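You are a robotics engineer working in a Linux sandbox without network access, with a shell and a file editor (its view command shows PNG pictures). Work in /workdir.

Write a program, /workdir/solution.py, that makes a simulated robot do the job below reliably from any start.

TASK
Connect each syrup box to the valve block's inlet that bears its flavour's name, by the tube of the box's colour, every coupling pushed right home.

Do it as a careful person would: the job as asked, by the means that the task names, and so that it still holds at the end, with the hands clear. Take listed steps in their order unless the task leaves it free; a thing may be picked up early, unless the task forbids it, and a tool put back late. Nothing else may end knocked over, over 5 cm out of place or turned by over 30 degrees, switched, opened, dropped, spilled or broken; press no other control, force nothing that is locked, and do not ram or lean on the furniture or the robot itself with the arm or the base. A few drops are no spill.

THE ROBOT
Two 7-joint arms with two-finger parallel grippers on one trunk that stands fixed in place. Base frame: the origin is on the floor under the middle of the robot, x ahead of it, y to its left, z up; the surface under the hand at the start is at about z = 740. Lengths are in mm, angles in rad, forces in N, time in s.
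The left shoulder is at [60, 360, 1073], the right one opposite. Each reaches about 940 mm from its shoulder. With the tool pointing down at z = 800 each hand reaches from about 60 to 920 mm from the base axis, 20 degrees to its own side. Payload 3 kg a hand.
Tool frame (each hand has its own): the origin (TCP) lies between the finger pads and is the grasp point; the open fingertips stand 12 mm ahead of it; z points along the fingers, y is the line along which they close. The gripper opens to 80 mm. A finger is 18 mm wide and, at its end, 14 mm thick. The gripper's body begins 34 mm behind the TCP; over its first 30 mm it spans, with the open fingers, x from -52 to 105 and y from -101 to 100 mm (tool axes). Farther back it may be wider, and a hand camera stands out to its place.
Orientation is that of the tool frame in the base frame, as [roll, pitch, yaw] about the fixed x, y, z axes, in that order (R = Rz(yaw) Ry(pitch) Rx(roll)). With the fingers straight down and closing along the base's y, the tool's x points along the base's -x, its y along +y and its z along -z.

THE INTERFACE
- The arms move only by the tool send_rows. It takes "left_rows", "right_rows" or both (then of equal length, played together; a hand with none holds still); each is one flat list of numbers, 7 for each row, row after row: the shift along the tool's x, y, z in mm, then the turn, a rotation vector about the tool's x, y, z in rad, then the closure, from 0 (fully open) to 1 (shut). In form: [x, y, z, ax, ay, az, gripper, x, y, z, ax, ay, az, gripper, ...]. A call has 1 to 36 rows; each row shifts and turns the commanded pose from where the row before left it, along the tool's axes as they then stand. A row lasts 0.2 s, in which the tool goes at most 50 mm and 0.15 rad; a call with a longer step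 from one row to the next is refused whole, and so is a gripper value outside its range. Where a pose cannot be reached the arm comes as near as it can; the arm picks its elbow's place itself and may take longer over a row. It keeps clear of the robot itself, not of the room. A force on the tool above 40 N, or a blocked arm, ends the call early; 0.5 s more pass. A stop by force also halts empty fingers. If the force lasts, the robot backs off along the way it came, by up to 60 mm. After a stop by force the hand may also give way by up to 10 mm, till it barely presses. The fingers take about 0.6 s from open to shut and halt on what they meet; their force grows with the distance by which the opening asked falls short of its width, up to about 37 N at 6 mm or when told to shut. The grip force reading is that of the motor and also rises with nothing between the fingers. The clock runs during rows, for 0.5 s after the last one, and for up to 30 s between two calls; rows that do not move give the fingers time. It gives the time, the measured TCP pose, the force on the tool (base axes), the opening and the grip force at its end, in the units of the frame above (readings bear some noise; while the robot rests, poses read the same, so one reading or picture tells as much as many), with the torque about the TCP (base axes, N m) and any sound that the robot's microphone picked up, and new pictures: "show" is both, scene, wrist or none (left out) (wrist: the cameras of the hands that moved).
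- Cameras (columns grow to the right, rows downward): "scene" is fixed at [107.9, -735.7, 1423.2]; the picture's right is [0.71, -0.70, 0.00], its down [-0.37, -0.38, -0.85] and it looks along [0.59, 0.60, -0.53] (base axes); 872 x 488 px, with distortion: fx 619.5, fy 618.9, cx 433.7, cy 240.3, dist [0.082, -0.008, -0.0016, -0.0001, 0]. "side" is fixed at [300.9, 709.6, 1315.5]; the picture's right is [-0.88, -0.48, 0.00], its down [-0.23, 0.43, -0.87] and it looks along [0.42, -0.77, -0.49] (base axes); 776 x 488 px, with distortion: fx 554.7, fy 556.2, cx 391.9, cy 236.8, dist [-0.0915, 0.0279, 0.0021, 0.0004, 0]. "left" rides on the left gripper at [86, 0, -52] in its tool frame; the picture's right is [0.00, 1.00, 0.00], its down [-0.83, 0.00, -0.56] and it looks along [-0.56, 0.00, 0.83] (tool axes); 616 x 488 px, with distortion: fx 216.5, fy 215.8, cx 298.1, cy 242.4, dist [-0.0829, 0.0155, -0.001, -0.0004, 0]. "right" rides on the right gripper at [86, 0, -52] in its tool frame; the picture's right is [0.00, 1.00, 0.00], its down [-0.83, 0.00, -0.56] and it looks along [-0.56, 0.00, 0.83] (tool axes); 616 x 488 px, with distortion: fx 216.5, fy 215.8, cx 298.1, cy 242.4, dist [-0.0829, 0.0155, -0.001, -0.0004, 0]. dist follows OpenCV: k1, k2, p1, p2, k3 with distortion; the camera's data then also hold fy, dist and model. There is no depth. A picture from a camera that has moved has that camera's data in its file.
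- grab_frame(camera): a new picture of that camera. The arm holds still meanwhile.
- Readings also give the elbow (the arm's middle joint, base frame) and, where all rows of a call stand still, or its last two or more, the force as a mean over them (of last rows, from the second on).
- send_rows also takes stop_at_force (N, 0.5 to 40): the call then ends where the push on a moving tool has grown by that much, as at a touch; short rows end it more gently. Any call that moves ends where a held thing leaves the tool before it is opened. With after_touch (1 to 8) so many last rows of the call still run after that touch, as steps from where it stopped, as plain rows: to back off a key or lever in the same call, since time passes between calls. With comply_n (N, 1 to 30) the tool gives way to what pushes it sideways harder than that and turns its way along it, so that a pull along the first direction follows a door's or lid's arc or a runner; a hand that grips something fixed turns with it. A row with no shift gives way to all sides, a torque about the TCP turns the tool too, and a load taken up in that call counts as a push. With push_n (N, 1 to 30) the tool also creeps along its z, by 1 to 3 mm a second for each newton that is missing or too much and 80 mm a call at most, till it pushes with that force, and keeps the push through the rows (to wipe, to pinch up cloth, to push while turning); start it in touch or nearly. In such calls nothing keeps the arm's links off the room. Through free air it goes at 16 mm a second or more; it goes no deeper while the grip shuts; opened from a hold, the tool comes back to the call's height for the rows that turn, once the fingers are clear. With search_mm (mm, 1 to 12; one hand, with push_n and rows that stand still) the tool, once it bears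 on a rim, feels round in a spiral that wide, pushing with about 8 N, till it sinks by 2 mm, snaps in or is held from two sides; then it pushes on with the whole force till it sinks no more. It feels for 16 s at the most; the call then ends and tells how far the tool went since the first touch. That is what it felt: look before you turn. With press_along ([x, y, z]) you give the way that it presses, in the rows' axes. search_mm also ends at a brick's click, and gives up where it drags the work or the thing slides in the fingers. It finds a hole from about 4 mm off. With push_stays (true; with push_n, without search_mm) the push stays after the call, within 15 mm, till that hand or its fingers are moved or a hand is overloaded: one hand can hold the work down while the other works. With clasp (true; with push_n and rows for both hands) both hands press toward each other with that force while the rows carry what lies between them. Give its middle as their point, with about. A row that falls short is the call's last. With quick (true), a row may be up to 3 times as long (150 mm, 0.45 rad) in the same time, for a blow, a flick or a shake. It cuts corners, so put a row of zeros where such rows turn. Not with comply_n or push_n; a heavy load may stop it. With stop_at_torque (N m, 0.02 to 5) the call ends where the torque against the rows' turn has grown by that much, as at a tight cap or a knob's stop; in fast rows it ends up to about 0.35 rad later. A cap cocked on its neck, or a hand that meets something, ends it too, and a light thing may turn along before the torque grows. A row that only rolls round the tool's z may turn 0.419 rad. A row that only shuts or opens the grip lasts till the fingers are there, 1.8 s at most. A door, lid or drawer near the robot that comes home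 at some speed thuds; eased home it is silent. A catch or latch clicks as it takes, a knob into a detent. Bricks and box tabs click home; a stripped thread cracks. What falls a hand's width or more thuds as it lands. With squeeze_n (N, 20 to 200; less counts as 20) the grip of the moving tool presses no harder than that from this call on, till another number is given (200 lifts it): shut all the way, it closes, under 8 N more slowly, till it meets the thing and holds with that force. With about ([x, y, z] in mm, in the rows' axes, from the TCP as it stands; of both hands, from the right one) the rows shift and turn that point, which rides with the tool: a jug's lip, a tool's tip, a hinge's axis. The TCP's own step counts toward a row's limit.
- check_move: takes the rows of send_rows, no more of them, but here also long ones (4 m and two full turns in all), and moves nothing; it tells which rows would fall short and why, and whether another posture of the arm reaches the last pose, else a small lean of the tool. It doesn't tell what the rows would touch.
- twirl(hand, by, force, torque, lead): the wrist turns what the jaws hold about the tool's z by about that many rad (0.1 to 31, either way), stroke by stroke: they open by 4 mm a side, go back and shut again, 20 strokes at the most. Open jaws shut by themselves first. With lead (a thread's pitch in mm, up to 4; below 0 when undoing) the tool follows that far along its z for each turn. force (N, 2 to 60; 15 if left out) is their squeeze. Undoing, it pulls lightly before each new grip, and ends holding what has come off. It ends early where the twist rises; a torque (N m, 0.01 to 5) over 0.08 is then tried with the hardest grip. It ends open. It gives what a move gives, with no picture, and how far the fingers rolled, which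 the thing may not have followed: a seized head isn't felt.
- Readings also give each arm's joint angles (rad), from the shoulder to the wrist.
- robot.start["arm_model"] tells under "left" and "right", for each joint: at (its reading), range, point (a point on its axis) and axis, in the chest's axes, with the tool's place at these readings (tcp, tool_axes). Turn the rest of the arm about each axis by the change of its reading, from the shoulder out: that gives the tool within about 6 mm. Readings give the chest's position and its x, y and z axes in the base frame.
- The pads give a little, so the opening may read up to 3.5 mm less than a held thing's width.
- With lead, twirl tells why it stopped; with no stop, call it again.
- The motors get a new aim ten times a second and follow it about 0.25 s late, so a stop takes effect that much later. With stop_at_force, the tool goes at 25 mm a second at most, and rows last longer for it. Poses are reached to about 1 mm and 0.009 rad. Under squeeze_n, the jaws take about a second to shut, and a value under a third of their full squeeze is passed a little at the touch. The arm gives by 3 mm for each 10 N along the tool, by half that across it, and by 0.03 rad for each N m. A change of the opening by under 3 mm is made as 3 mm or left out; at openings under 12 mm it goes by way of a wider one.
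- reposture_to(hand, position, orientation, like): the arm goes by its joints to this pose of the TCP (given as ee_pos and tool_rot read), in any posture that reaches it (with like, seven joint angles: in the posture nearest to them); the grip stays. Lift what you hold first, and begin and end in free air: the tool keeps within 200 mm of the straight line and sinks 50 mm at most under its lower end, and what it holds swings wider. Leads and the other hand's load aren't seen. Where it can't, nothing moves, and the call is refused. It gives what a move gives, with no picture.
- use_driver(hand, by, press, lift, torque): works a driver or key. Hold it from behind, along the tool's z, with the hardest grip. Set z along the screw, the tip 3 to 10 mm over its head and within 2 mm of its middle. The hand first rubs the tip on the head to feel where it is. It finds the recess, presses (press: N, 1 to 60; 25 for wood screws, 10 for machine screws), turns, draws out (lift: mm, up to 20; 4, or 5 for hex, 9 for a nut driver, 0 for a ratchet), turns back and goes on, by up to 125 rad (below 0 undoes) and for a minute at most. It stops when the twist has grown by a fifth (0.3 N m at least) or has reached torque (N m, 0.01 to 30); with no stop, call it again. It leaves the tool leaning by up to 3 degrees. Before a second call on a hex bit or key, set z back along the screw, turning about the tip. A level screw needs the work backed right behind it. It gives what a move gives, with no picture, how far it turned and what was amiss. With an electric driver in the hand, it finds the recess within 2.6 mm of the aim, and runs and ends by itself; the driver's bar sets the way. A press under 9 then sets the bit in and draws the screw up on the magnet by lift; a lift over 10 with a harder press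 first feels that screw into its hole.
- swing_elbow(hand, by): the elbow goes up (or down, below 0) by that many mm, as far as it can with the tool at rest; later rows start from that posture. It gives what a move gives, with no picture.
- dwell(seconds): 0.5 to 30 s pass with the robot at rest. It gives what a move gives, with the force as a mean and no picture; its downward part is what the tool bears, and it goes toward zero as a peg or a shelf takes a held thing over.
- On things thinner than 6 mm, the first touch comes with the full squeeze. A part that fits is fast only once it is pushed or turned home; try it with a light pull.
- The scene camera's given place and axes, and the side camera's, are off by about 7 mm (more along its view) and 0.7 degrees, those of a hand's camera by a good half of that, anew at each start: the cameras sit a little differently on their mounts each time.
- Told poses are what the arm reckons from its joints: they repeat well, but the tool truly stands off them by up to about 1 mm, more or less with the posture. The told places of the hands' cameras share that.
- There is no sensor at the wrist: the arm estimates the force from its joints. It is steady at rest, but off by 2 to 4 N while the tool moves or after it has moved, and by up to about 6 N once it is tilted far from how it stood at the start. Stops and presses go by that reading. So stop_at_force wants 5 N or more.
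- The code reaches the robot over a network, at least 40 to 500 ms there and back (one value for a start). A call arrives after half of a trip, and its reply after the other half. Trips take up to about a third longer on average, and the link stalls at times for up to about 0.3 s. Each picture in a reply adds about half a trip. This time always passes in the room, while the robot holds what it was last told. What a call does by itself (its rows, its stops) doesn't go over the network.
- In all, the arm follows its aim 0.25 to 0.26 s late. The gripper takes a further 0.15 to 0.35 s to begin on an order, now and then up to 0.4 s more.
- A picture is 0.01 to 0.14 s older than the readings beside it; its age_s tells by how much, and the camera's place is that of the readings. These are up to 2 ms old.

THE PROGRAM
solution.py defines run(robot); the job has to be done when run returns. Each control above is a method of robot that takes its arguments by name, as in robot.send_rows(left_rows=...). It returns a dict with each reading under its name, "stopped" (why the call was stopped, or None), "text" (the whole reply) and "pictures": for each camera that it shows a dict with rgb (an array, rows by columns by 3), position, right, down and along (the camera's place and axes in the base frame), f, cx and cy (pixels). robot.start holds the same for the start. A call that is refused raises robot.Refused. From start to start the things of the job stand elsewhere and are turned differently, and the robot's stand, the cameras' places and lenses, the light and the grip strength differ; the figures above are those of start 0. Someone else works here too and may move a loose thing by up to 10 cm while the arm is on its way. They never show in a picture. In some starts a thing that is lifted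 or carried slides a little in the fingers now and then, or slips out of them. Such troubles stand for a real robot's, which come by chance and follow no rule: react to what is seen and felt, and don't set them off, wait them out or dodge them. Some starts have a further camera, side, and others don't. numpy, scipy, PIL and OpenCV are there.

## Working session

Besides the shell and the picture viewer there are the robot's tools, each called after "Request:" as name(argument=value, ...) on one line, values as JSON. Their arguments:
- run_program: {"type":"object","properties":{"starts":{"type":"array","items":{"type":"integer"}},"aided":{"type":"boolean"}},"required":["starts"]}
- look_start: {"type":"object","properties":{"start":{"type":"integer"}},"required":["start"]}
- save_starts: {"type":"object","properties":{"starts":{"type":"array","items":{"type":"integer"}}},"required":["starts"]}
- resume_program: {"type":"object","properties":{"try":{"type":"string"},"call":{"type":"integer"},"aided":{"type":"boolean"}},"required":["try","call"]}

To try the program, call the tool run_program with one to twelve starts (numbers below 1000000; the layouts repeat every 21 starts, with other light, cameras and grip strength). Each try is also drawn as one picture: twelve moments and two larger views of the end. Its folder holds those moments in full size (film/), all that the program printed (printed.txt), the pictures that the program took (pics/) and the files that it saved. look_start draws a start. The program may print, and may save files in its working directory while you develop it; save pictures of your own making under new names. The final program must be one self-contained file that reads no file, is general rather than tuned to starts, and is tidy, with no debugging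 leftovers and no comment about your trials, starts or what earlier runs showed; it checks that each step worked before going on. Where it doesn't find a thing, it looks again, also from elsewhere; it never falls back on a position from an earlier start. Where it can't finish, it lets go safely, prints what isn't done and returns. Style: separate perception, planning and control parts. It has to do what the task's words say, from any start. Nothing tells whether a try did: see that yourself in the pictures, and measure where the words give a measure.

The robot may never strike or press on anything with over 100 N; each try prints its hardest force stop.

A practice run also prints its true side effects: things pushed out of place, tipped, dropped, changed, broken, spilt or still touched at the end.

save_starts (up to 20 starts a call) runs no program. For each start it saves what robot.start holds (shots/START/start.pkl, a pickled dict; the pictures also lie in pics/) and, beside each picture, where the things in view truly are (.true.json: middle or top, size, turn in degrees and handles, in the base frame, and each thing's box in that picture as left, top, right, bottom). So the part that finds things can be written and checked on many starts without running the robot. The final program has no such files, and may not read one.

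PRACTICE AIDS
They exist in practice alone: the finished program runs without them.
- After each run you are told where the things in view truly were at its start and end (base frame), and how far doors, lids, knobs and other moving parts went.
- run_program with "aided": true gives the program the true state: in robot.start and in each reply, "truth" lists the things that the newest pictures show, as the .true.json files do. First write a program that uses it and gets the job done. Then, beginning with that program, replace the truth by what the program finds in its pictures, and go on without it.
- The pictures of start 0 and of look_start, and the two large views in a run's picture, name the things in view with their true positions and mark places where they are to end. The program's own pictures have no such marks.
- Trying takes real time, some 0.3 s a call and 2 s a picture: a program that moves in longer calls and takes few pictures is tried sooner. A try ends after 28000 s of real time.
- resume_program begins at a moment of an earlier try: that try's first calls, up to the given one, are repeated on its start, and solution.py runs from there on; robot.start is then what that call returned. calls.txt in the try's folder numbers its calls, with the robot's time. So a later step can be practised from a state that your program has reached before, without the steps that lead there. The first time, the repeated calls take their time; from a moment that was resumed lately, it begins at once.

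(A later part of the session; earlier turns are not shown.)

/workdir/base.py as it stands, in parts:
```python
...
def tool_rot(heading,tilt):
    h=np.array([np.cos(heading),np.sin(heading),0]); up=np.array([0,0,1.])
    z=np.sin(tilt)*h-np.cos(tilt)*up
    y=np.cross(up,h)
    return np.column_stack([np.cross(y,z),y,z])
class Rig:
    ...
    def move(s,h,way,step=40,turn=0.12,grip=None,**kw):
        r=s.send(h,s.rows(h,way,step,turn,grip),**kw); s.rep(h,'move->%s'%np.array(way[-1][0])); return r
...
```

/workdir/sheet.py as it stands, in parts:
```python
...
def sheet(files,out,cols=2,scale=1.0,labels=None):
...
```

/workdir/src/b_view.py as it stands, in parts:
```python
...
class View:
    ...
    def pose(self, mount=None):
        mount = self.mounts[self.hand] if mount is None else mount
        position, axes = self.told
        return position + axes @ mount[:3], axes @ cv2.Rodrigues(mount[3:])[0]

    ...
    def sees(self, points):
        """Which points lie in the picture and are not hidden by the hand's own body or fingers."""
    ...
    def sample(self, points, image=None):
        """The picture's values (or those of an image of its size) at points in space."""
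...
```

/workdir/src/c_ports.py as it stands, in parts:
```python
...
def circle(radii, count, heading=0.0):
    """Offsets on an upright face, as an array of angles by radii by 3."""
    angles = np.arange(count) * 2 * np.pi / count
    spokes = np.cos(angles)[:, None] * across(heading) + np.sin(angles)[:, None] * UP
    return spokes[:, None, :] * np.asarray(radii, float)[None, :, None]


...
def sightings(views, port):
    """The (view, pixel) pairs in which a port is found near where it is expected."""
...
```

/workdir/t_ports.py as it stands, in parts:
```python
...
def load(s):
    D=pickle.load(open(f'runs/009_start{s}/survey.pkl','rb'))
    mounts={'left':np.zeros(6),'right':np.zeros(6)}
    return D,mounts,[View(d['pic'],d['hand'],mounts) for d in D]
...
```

```bash
cd /workdir && cat src/c_ports.py && cat t_ports.py && cat solution.py && cat camu.py sheet.py tops.py
```

```text
# ---------------------------------------------------------------------------------------------
# Perception: the ports of the boxes and of the valve block
# ---------------------------------------------------------------------------------------------

@dataclass(eq=False)
class Port:
    centre: np.ndarray          # the middle of the hole, on the face
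    on_box: bool
    heading: float = 0.0        # the way in which a coupling goes in
    colour: np.ndarray = None
    plugged: bool = False


def circle(radii, count, heading=0.0):
    """Offsets on an upright face, as an array of angles by radii by 3."""
    angles = np.arange(count) * 2 * np.pi / count
    spokes = np.cos(angles)[:, None] * across(heading) + np.sin(angles)[:, None] * UP
    return spokes[:, None, :] * np.asarray(radii, float)[None, :, None]


def spot_discs(view, port_z, x_range, y_range):
    """Rough places of dark discs of a port's size, at a port's height, in one view."""
    xs, ys = np.arange(*x_range, 2.0), np.arange(*y_range, 2.0)
    grid = np.stack([*np.meshgrid(xs, ys, indexing="ij"), np.full((len(xs), len(ys)), port_z)], -1)
    points = grid[:, :, None, None, :] + circle([8.0, 10.5, 20.5], 12)
    shades = view.sample(points, grey(view.rgb))
    contrast = np.sort(shades[..., 2] - shades[..., :2].max(-1), axis=-1)
    score = np.where(view.sees(points[..., 2, :]).all(-1), contrast[..., 1], 0.0)
    score = ndimage.gaussian_filter(score, 1.0)
    peaks = (score == ndimage.maximum_filter(score, (21, 13))) & (score > 0.06)
    return list(grid[peaks])


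def fit_disc(view, guess, heading, on_box):
    """The pixel of a port's middle, from the outline of its ring or disc; None if not there."""
    radius = RING_RADIUS if on_box else INLET_RADIUS
    count, centre = 48, np.array(guess, float)
    angles = np.arange(count) * 2 * np.pi / count
    model = np.column_stack([np.cos(angles), np.sin(angles), np.ones(count),
                             np.cos(2 * angles), np.sin(2 * angles)])
    for reach in (5.0, 4.0, 3.0, 3.0):
        radii = radius + np.arange(-reach, reach + 0.1, 0.25)
        points = centre + circle(radii, count, heading)
        shades = np.log(view.sample(points) + 8.0)
        slope = ndimage.gaussian_filter1d(shades, 2.5, axis=1, order=1, mode="nearest")
        slope = slope[np.arange(count), :, shades.min(1).argmin(-1)] if on_box else slope.mean(-1)
        best = slope.argmax(1)
        near = np.abs(np.arange(len(radii)) - best[:, None]) <= 4
        weight = np.maximum(slope - 0.5 * slope.max(1, keepdims=True), 0) * near + 1e-12
        edge = (weight * radii).sum(1) / weight.sum(1)
        usable = view.sees(points[:, -1]) & (slope.max(1) > 0.004)
        if usable.mean() < 0.8:
            return None
        trust = usable.astype(float)
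        for _ in range(5):
            fit = np.linalg.lstsq(model * trust[:, None], edge * trust, rcond=None)[0]
            miss = edge - model @ fit
            trust = usable / np.sqrt(1 + (miss / 0.4) ** 2)
        centre = centre + fit[0] * across(heading) + fit[1] * UP
    round_enough = (usable & (np.abs(miss) < 0.6)).mean() > 0.72 and np.hypot(*fit[3:]) < 2.5
    if not round_enough or abs(fit[2] - radius) > 0.14 * radius or np.hypot(*fit[:2]) > 0.5:
        return None
    return view.project(centre), centre


def ring_colour(view, centre, heading=0.0):
    """The colour round a port's dark middle, as a share of the face's own white."""
    ring, face = np.median(view.sample(centre + circle([15.3, 21.5], 24, heading)), axis=0)
    return (ring + 4.0) / (face + 4.0)


def is_ringed(view, centre):
    """Whether a disc is lighter or more coloured toward its rim, as a box's port is."""
    inner, rim = np.log(np.median(view.sample(centre + circle([8.5, 15.3], 24)), axis=0) + 8.0)
    return np.ptp(rim - inner) > 0.35


def find_ports(views, port_z):
    """Rough ports that at least two views agree on, from left to right."""
    groups = []
    for view in views:
        x, y = view.pose()[0][:2]
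        for spot in spot_discs(view, port_z, (x + 100, x + 330), (y - 330, y + 330)):
            on_box = bool(is_ringed(view, spot))
            found = fit_disc(view, spot, 0.0, on_box)
            if found is None:
                continue
            eye = view.pose()[0]
            place = eye + (found[1] - eye) * (port_z - eye[2]) / (found[1][2] - eye[2])
            for kind, places in groups:
                if kind == on_box and (np.abs(places[0] - place)[:2] < (30, 18)).all():
                    places.append(place)
                    break
            else:
                groups.append((on_box, [place]))
    ports = [Port(np.median(places, axis=0), kind) for kind, places in groups if len(places) > 1]
    return sorted(ports, key=lambda port: -port.centre[1])


def sightings(views, port):
    """The (view, pixel) pairs in which a port is found near where it is expected."""
    pairs = []
    for view in views:
        facing = unit(port.centre - view.pose()[0]) @ level(port.heading)
        if facing > 0.45 and view.distance(port.centre) < 400:
            found = fit_disc(view, port.centre, port.heading, port.on_box)
            if found is not None:
                pairs.append((view, found[0]))
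    return pairs


def calibrate(views, ports, mounts):
    """Adjusts the cameras' mount errors and the ports' places together. Gives the pixel error."""
    hands = sorted(mounts)
    seen = [(i, view, pixel) for i, port in enumerate(ports) for view, pixel in sightings(views, port)]
    groups = [(view, [i for i, v, _ in seen if v is view], np.array([p for _, v, p in seen if v is view]))
              for view in views if any(v is view for _, v, _ in seen)]
    guess = np.array([port.centre for port in ports])

    def misses(x):
        errors, centres = x[:12].reshape(2, 6), x[12:12 + guess.size].reshape(-1, 3)
        shifts = x[12 + guess.size:].reshape(-1, 3)
        pixels = [(view.project(centres[index] - shift, errors[hands.index(view.hand)]) - found).ravel() / 0.2
                  for (view, index, found), shift in zip(groups, shifts)]
        priors = [(errors / [4, 4, 4, 0.008, 0.008, 0.008]).ravel(), shifts.ravel() / 0.35,
                  (centres - guess).ravel() / 30, (centres[:, 2] - centres[:, 2].mean()) / 0.3]
        return np.concatenate(pixels + priors)

    start = np.concatenate([mounts[hand] for hand in hands] + [guess.ravel(), np.zeros(3 * len(groups))])
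    scale = np.ones(len(start))
    scale[[3, 4, 5, 9, 10, 11]] = 0.003
    x = least_squares(misses, start, loss="soft_l1", f_scale=2.0, x_scale=scale, max_nfev=25).x
    for hand, error in zip(hands, x[:12].reshape(2, 6)):
        mounts[hand] = error
    for port, centre in zip(ports, x[12:12 + guess.size].reshape(-1, 3)):
        port.centre = centre
    return 0.2 * float(np.sqrt(np.mean(misses(x)[:2 * len(seen)] ** 2)))


def face_heading(views, port):
    """The heading of a box's front: the one at which its print looks alike from all views."""
    views = [view for view in views if view.distance(port.centre) < 380
             and unit(port.centre - view.pose()[0]) @ level(port.heading) > 0.4]

    def likeness(heading):
        grid = face_grid(port.centre, heading, np.arange(-48.0, 49), np.arange(20.0, 144))
        prints, masks = [], []
        for view in views:
            shade = view.sample(grid, grey(view.rgb))
            prints.append(cv2.GaussianBlur(shade, (0, 0), 1.0) - cv2.GaussianBlur(shade, (0, 0), 4.0))
            masks.append(ndimage.minimum_filter(view.sees(grid), 9))
        total = 0.0
        for i in range(len(views)):
            for j in range(i):
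                both = masks[i] & masks[j]
                a, b = prints[i][both], prints[j][both]
                total += both.mean() * (a @ b) / (np.linalg.norm(a) * np.linalg.norm(b) + 1e-9)
        return total

    best = port.heading
    for span, step in ((42, 3.0), (2.5, 0.5)):
        best = max(best + rad(np.arange(-span, span + 0.1, step)), key=likeness)
    return float(best)

from lib import *
import pickle,sys,time
np.set_printoptions(precision=1,suppress=True,linewidth=200)
def load(s):
    D=pickle.load(open(f'runs/009_start{s}/survey.pkl','rb'))
    mounts={'left':np.zeros(6),'right':np.zeros(6)}
    return D,mounts,[View(d['pic'],d['hand'],mounts) for d in D]
if __name__=='__main__':
  for s in map(int,sys.argv[1:]):
    D,mounts,V=load(s); t=time.time()
    ports=find_ports([V[i] for i in (1,2,3,4,8,9,10,11)],792); t1=time.time()
    print('==',s,len(ports),''.join('B' if p.on_box else 'i' for p in ports))
    for k in range(2):
        e=calibrate(V,ports,mounts)
        for p in ports:
            if p.on_box: p.heading=face_heading(V,p)
    e=calibrate(V,ports,mounts)
    print(' err %.2f'%e,[(m[:3],np.degrees(m[3:]).round(2).tolist()) for m in mounts.values()],'t %.1f %.1f'%(t1-t,time.time()-t1))
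    print(' ',' '.join('%s%.1f/%d'%(p.centre,np.degrees(p.heading),len(sightings(V,p))) for p in ports))
    pickle.dump((mounts,ports),open(f'view/cal{s}.pkl','wb'))
import sys,os
sys.path.insert(0,'/workdir')
from base import *
def run(robot):
    g=Rig(robot); d=np.radians
    for h,s in (('left',1),('right',-1)):
        g.move(h,[([520,s*450,1100],tool_rot(0,0))],grip=1.0)
    def over(h,y): g.move(h,[([680,y,900],tool_rot(0,d(0))),([700,y,930],tool_rot(0,d(-10)))],show='wrist')
    def rake(h,y,x0,x1,z=756.8):
        R=tool_rot(0,d(32))
        g.move(h,[([x0-15,y,850],R),([x0,y,775],R)]); g.move(h,[([x0,y,z],R)],step=4,stop_at_force=8)
        g.move(h,[([x1,y,z],R)],step=10); g.move(h,[([x1+3,y,800],R)],step=20)
    h='right'
    over(h,-300)
    rake(h,-320,770,735); over(h,-300)
    rake(h,-320,750,700); over(h,-300)
    rake(h,-320,720,660); over(h,-300)
    g.move(h,[([520,-450,1100],tool_rot(0,0))])
    h='left'
    over(h,250)
    rake(h,337,765,680); over(h,250)
    rake(h,150,771,740); over(h,250)
    rake(h,150,760,700); over(h,250)
    g.move(h,[([520,450,1100],tool_rot(0,0))])
import numpy as np, cv2, json
class Cam:
    def __init__(s,d,rgb=None):
        s.p=np.array(d['position'],float); M=np.column_stack([d['right'],d['down'],d['along']]).astype(float)
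        u,_,v=np.linalg.svd(M); s.R=u@v
        s.K=np.array([[d['f'],0,d['cx']],[0,d.get('fy',d['f']),d['cy']],[0,0,1.]]); s.D=np.array(d.get('dist',[0]*5),float); s.rgb=d.get('rgb',rgb)
    @staticmethod
    def load(stem):
        return Cam(json.load(open(stem+'.json')),cv2.imread(stem+'.png')[:,:,::-1].copy())
    def project(s,P):
        P=np.asarray(P,float); q=(P-s.p)@s.R; x=q[...,0]/q[...,2]; y=q[...,1]/q[...,2]
        k1,k2,p1,p2,k3=s.D; r=x*x+y*y; g=1+r*(k1+r*(k2+r*k3))
        return np.stack([s.K[0,0]*(x*g+2*p1*x*y+p2*(r+2*x*x))+s.K[0,2],s.K[1,1]*(y*g+p1*(r+2*y*y)+2*p2*x*y)+s.K[1,2]],-1)
    def ray(s,uv):
        uv=np.asarray(uv,float).reshape(-1,1,2)
        n=cv2.undistortPointsIter(uv,s.K,s.D,None,None,(3,50,1e-9)).reshape(-1,2)
        d=np.c_[n,np.ones(len(n))]@s.R.T
        return d/np.linalg.norm(d,axis=1)[:,None]
    def hit(s,uv,axis,val):
        d=s.ray(uv); return s.p+d*((val-s.p[axis])/d[:,axis])[:,None]
    def rect(s,o,a,b,na,nb):
        P=np.array(o)+np.arange(na)[None,:,None]*np.array(a)+np.arange(nb)[:,None,None]*np.array(b)
        uv=s.project(P).astype(np.float32)
        return cv2.remap(s.rgb,uv[...,0],uv[...,1],cv2.INTER_CUBIC)
def tri(obs):
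    A=np.zeros((3,3));b=np.zeros(3)
    for c,uv in obs:
        d=c.ray(uv)[0];M=np.eye(3)-np.outer(d,d);A+=M;b+=M@c.p
    X=np.linalg.solve(A,b); return X,[np.round(c.project(X)-uv,1) for c,uv in obs]
import cv2,sys,numpy as np
def sheet(files,out,cols=2,scale=1.0,labels=None):
    ims=[]
    for i,f in enumerate(files):
        im=cv2.imread(f) if isinstance(f,str) else f
        im=cv2.resize(im,None,fx=scale,fy=scale,interpolation=cv2.INTER_AREA if scale<1 else cv2.INTER_CUBIC)
        cv2.putText(im,(labels[i] if labels else (f if isinstance(f,str) else '')),(4,14),0,0.5,(0,255,255),1)
        ims.append(im)
    h=max(i.shape[0] for i in ims);w=max(i.shape[1] for i in ims)
    rows=(len(ims)+cols-1)//cols
    S=np.zeros((rows*h,cols*w,3),np.uint8)
    for k,im in enumerate(ims):
        S[k//cols*h:k//cols*h+im.shape[0],k%cols*w:k%cols*w+im.shape[1]]=im
    cv2.imwrite(out,S)
if __name__=='__main__':
    sheet(sys.argv[4:],sys.argv[1],int(sys.argv[2]),float(sys.argv[3]))
import sys,glob,os
from camu import *
from sheet import sheet
D=sys.argv[1]; fs=sorted(f[:-4] for f in glob.glob(D+'/pics/*.png') if ('left' in f or 'right' in f) and '/000_' not in f)
if len(sys.argv)>2: fs=eval('fs[%s]'%sys.argv[2])
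ims=[];lab=[]
for f in fs:
    c=Cam.load(f)
    if c.p[2]<930: continue
    ims.append(c.rect([830,c.p[1]+300,745],[0,-1,0],[-1,0,0],600,320)[:,:,::-1].copy()); lab.append(os.path.basename(f))
sheet(ims,'view/a.jpg',3,1,lab)
```

View /workdir/start0/pics/000_scene.png

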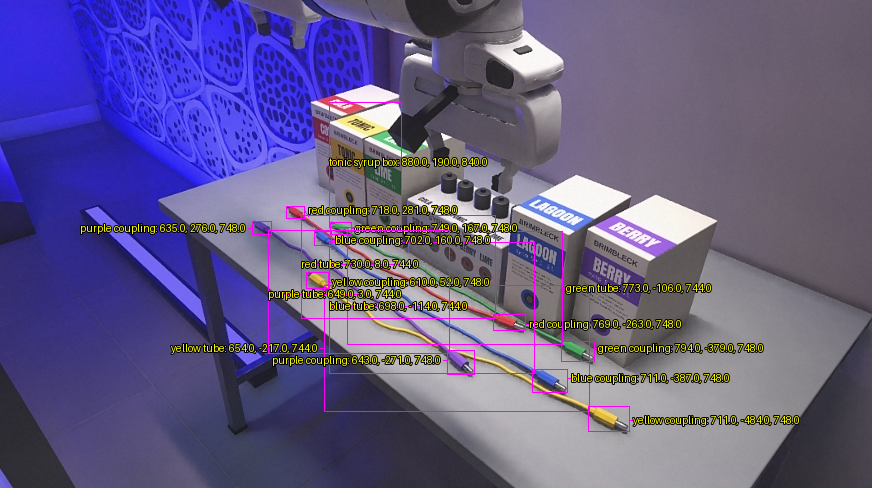

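```bash
cd /workdir && ls runs && ls runs/009_start0 runs/009_start0/pics | head -60 && cat > mosaic.py <<'EOF'
import sys,pickle
from t_ports import *
from sheet import sheet
ims=[];lab=[]
for s in map(int,sys.argv[1:]):
    D,mounts,V=load(s)
    m,ports=pickle.load(open(f'view/cal{s}.pkl','rb')); mounts.update(m)
    ys=np.arange(620,-620,-1.0); xs=np.arange(860,500,-1.0)
    G=np.stack([*np.meshgrid(xs,ys,indexing='ij'),np.full((len(xs),len(ys)),744.)],-1)
    best=np.full(G.shape[:2],1e9); im=np.zeros(G.shape,np.float32)
    for i in (0,6,7,13):
        v=V[i]; d=np.linalg.norm(G-v.pose()[0],axis=-1); d[~v.sees(G)]=1e9
        im[d<best]=v.sample(G)[d<best]; best=np.minimum(best,d)
    ims.append(im[:,:,::-1].astype(np.uint8).copy()); lab.append(str(s))
sheet(ims,'view/a.jpg',1,1,lab)
EOF
python3 mosaic.py 0 6 12 16
```

```text
002_start20
003_start0
004_start0
005_start0
006_start0
007_start0
008_start0
009_start0
009_start12
009_start16
009_start18
009_start28
009_start45
009_start6
009_start62
010_start28
runs/009_start0:
calls.txt
film
film.png
pics
printed.txt
solution.py
survey.pkl

runs/009_start0/pics:
000_left.json
000_left.png
000_right.json
000_right.png
000_scene.json
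000_scene.png
000_side.json
000_side.png
003_left.json
003_left.png
005_left.json
005_left.png
006_left.json
006_left.png
007_left.json
007_left.png
009_left.json
009_left.png
010_left.json
010_left.png
012_left.json
012_left.png
015_right.json
015_right.png
016_right.json
016_right.png
018_right.json
018_right.png
019_right.json
019_right.png
020_right.json
020_right.png
022_right.json
022_right.png
023_right.json
023_right.png
```

View /workdir/view/a.jpg

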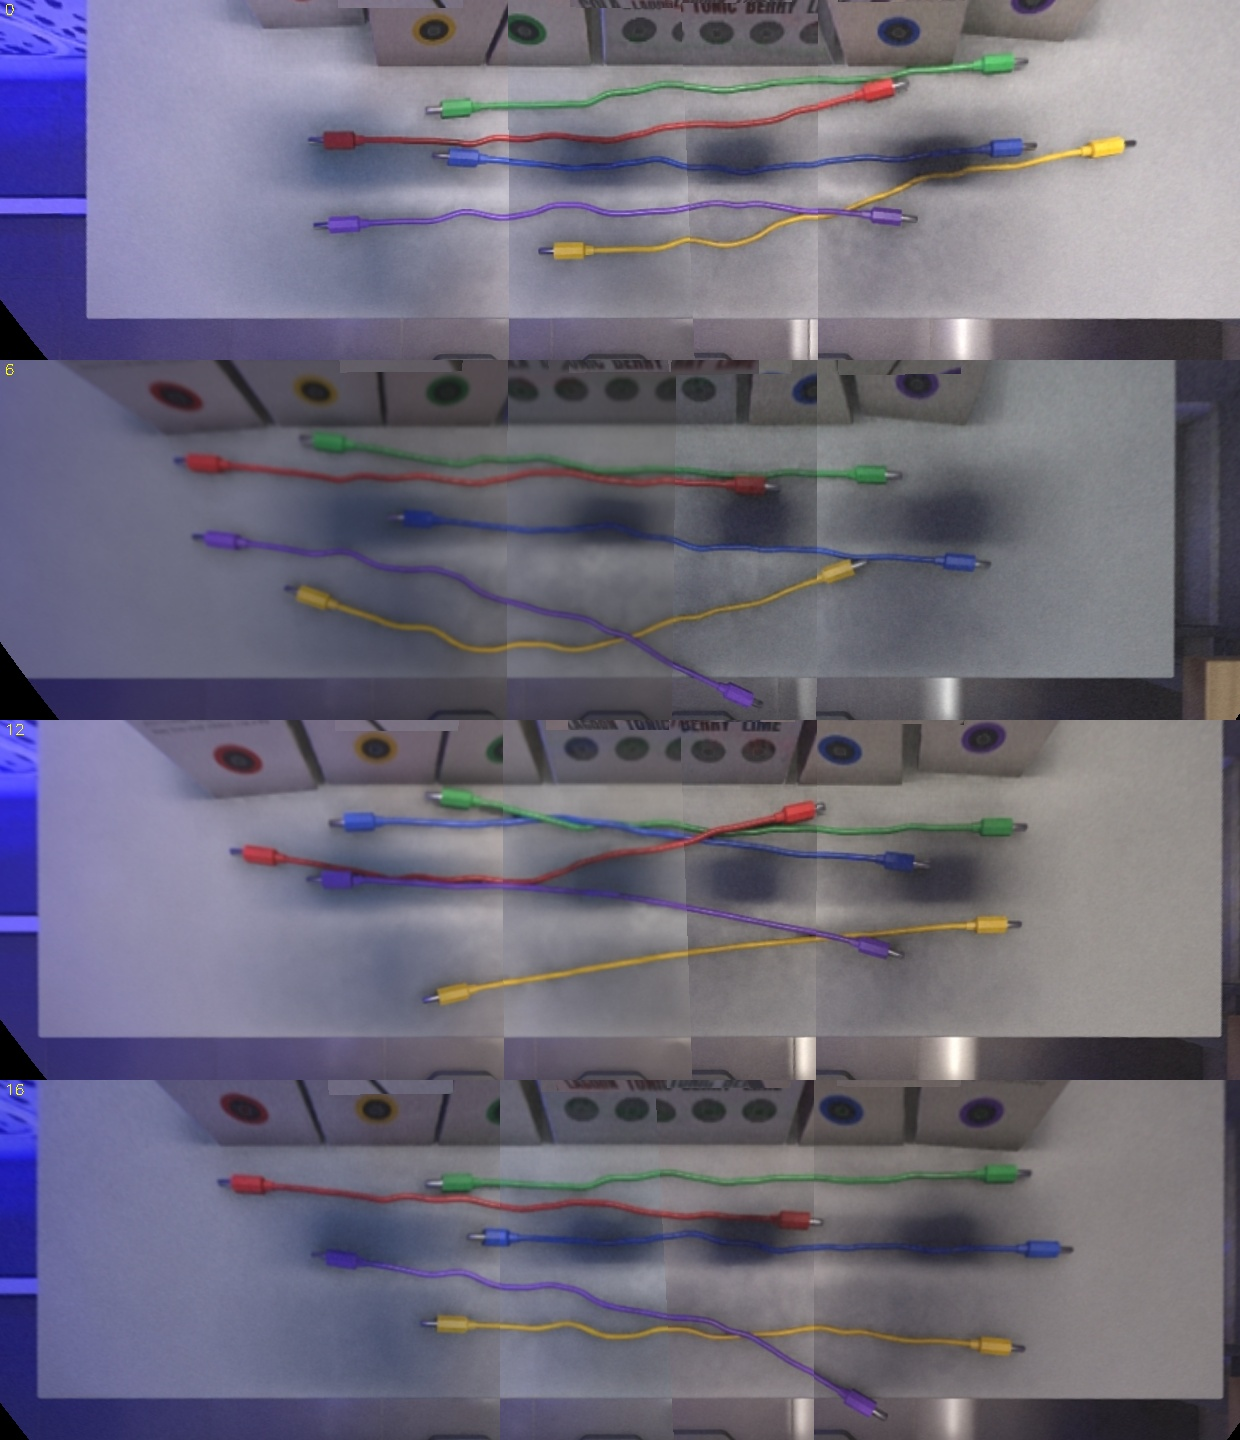

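```bash
cd /workdir && cat > solution.py <<'EOF'
import sys,os
sys.path.insert(0,'/workdir')
from base import *
def run(robot):
    g=Rig(robot); d=np.radians
    print(robot.start['arm_model']['left'])
    for h,s in (('left',1),('right',-1)):
        g.move(h,[([520,s*450,1100],tool_rot(0,0))],grip=1.0)
    def chk(h,way):
        rows=g.rows(h,way,step=2000,turn=3)
        r=robot.check_move(**{h+'_rows':[float(v) for r in rows for v in r]})
        return r
    h='left'
    r=chk(h,[([772,-250,800],tool_rot(0,d(30)))]); print(r)
    for y in (-50,-100,-130,-160,-190,-220):
        r=chk(h,[([700,y,880],tool_rot(0,d(30))),([778,y,800],tool_rot(0,d(30)))]); print('plug',y,r['text'][:300])
    for hd in (90,-90):
      for y in (100,0,-100,-200):
        r=chk(h,[([650,y,850],tool_rot(d(hd),d(30))),([650,y,757],tool_rot(d(hd),d(30)))]); print('pick',hd,y,r['text'][:300])
    for y in (600,400,200,0):
      for z in (1200,1300,1400):
        r=chk(h,[([600,y,z],tool_rot(d(0),d(30)))]); print('high',y,z,r['text'][:200])
EOF
```

```text
(no output)
```

Request:
run_program(starts=[0], aided=true)

```text
start 0: the program ran to its end; ended at 14 s after 29 calls; force stops 0; side effects: none; picture: runs/011_start0/film.png
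truly, at the start (base frame, mm): red tube middle [730.0, 8.0, 744.0]; red coupling middle [718.0, 281.0, 748.0], turned 100.0 degrees; red coupling middle [769.0, -263.0, 748.0], turned 71.0 degrees; yellow tube middle [654.0, -217.0, 744.0]; yellow coupling middle [610.0, 52.0, 748.0], turned 9.0 degrees; yellow coupling middle [711.0, -484.0, 748.0], turned 50.0 degrees; green tube middle [773.0, -106.0, 744.0]; green coupling middle [749.0, 167.0, 748.0], turned 91.0 degrees; green coupling middle [794.0, -379.0, 748.0], turned 15.0 degrees; blue tube middle [698.0, -114.0, 744.0]; blue coupling middle [702.0, 160.0, 748.0], turned 43.0 degrees; blue coupling middle [711.0, -387.0, 748.0], turned 48.0 degrees; purple tube middle [649.0, 3.0, 744.0]; purple coupling middle [635.0, 276.0, 748.0], turned 17.0 degrees; purple coupling middle [643.0, -271.0, 748.0], turned -95.0 degrees; tonic syrup box middle [880.0, 190.0, 840.0], turned -90.0 degrees
truly, at the end (base frame, mm): red tube middle [730.0, 8.0, 744.0]; red coupling middle [718.0, 281.0, 748.0], turned 100.0 degrees; red coupling middle [769.0, -263.0, 748.0], turned 71.0 degrees; yellow tube middle [654.0, -217.0, 744.0]; yellow coupling middle [610.0, 52.0, 748.0], turned 9.0 degrees; yellow coupling middle [711.0, -484.0, 748.0], turned 50.0 degrees; green tube middle [773.0, -106.0, 744.0]; green coupling middle [749.0, 167.0, 748.0], turned 91.0 degrees; green coupling middle [794.0, -379.0, 748.0], turned 15.0 degrees; blue tube middle [698.0, -114.0, 744.0]; blue coupling middle [702.0, 160.0, 748.0], turned 43.0 degrees; blue coupling middle [711.0, -387.0, 748.0], turned 48.0 degrees; purple tube middle [649.0, 3.0, 744.0]; purple coupling middle [635.0, 276.0, 748.0], turned 17.0 degrees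; purple coupling middle [643.0, -271.0, 748.0], turned -95.0 degrees
700.0, 135.0, 748.0], [710.0, -362.0, 748.0], [710.0, -362.0, 748.0]], 'top_z': 748.0}, {'name': 'blue coupling', 'centre': [702.0, 160.0, 748.0], 'size': [16.0, 16.0, 54.0], 'yaw': 43.0, 'tilt': 90, 'foot_top_z': [740.0, 756.0]}, {'name': 'blue coupling', 'centre': [711.0, -387.0, 748.0], 'size': [16.0, 16.0, 54.0], 'yaw': 48.0, 'tilt': 90, 'foot_top_z': [740.0, 756.0]}, {'name': 'purple tube', 'centre': [649.0, 3.0, 744.0], 'corners': [[637.0, 251.0, 748.0], [637.0, 251.0, 748.0], [646.0, -246.0, 749.0], [646.0, -246.0, 749.0]], 'top_z': 749.0}, {'name': 'purple coupling', 'centre': [635.0, 276.0, 748.0], 'size': [16.0, 16.0, 54.0], 'yaw': 17.0, 'tilt': 90, 'foot_top_z': [740.0, 756.0]}, {'name': 'purple coupling', 'centre': [643.0, -271.0, 748.0], 'size': [16.0, 16.0, 54.0], 'yaw': -95.0, 'tilt': 88, 'foot_top_z': [739.0, 757.0]}], 'pictures': {}}
plug -50 every row is in reach
plug -100 every row is in reach
plug -130 every row is in reach
plug -160 left hand would fall short: row 2 (row 2: the arm is stretched; short by 24.0 mm and 0.0 rad; no clear posture reaches the last pose from here)
plug -190 left hand would fall short: row 2 (row 2: the arm is stretched; short by 55.0 mm and 0.0 rad; no clear posture reaches the last pose from here)
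plug -220 left hand would fall short: row 2 (row 2: the arm is stretched; short by 91.0 mm and 0.0 rad; no clear posture reaches the last pose from here)
pick 90 100 every row is in reach
pick 90 0 every row is in reach
pick 90 -100 left hand would fall short: row 1, 2 (row 1: joint 7 at its end (1 is at the shoulder); short by 16.0 mm and 0.052 rad; no clear posture reaches the last pose from here; it does with the tool turned by [-0.367, -0.314, -0.192] rad about the base axes)
pick 90 -200 left hand would fall short: row 1, 2 (row 1: joint 7 at its end (1 is at the shoulder); short by 89.0 mm and 0.192 rad; no clear posture reaches the last pose from here)
pick -90 100 every row is in reach
pick -90 0 every row is in reach
pick -90 -100 every row is in reach
pick -90 -200 every row is in reach
high 600 1200 every row is in reach
high 600 1300 every row is in reach
high 600 1400 every row is in reach
high 400 1200 every row is in reach
high 400 1300 every row is in reach
high 400 1400 every row is in reach
high 200 1200 every row is in reach
high 200 1300 every row is in reach
high 200 1400 every row is in reach
high 0 1200 every row is in reach
high 0 1300 every row is in reach
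high 0 1400 every row is in reach
```

```bash
cd /workdir && cat > t_col.py <<'EOF'
import sys,pickle
from t_ports import *
from sheet import sheet
def chroma(rgb):
    l=np.log(rgb+12.0)
    return np.stack([(l[...,0]-l[...,1])/2**.5,(l[...,0]+l[...,1]-2*l[...,2])/6**.5],-1)
ims=[];lab=[]
for s in (0,6,12,16,18,28,45,62):
    D,mounts,V=load(s)
    m,ports=pickle.load(open(f'view/cal{s}.pkl','rb')); mounts.update(m)
    for hs in ((0,6),(7,13)):
      im=np.full((300,300,3),255,np.uint8)
      for i in hs:
        v=V[i]; c=v.pose()[0]
        ys=np.arange(c[1]+200,c[1]-200,-1.0); xs=np.arange(785,545,-1.0)
        G=np.stack([*np.meshgrid(xs,ys,indexing='ij'),np.full((len(xs),len(ys)),744.)],-1)
        px=v.sample(G,cv2.GaussianBlur(v.rgb,(0,0),0.8))[v.sees(G)]
        ch=chroma(px); ch-=np.median(ch,0)
        uv=np.clip((ch*110+150).astype(int),0,299)
        im[uv[:,1],uv[:,0]]=px[:,::-1]
      for p in ports:
        if p.on_box:
            vv=[v for v,_ in sightings(V,p) if v.hand==V[hs[0]].hand]
            if vv:
                ring,face=np.median([np.median(v.sample(p.centre+circle([15.3,21.5],24,p.heading)),axis=0) for v in vv],axis=0)
                u=((chroma(ring)-chroma(face))*110+150).astype(int); cv2.circle(im,tuple(map(int,u)),4,(0,0,0),1)
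      cv2.drawMarker(im,(150,150),(0,0,0))
      ims.append(im); lab.append(f'{s} {V[hs[0]].hand}')
sheet(ims,'view/a.jpg',4,1,lab)
EOF
python3 t_col.py
```

```text
(no output)
```

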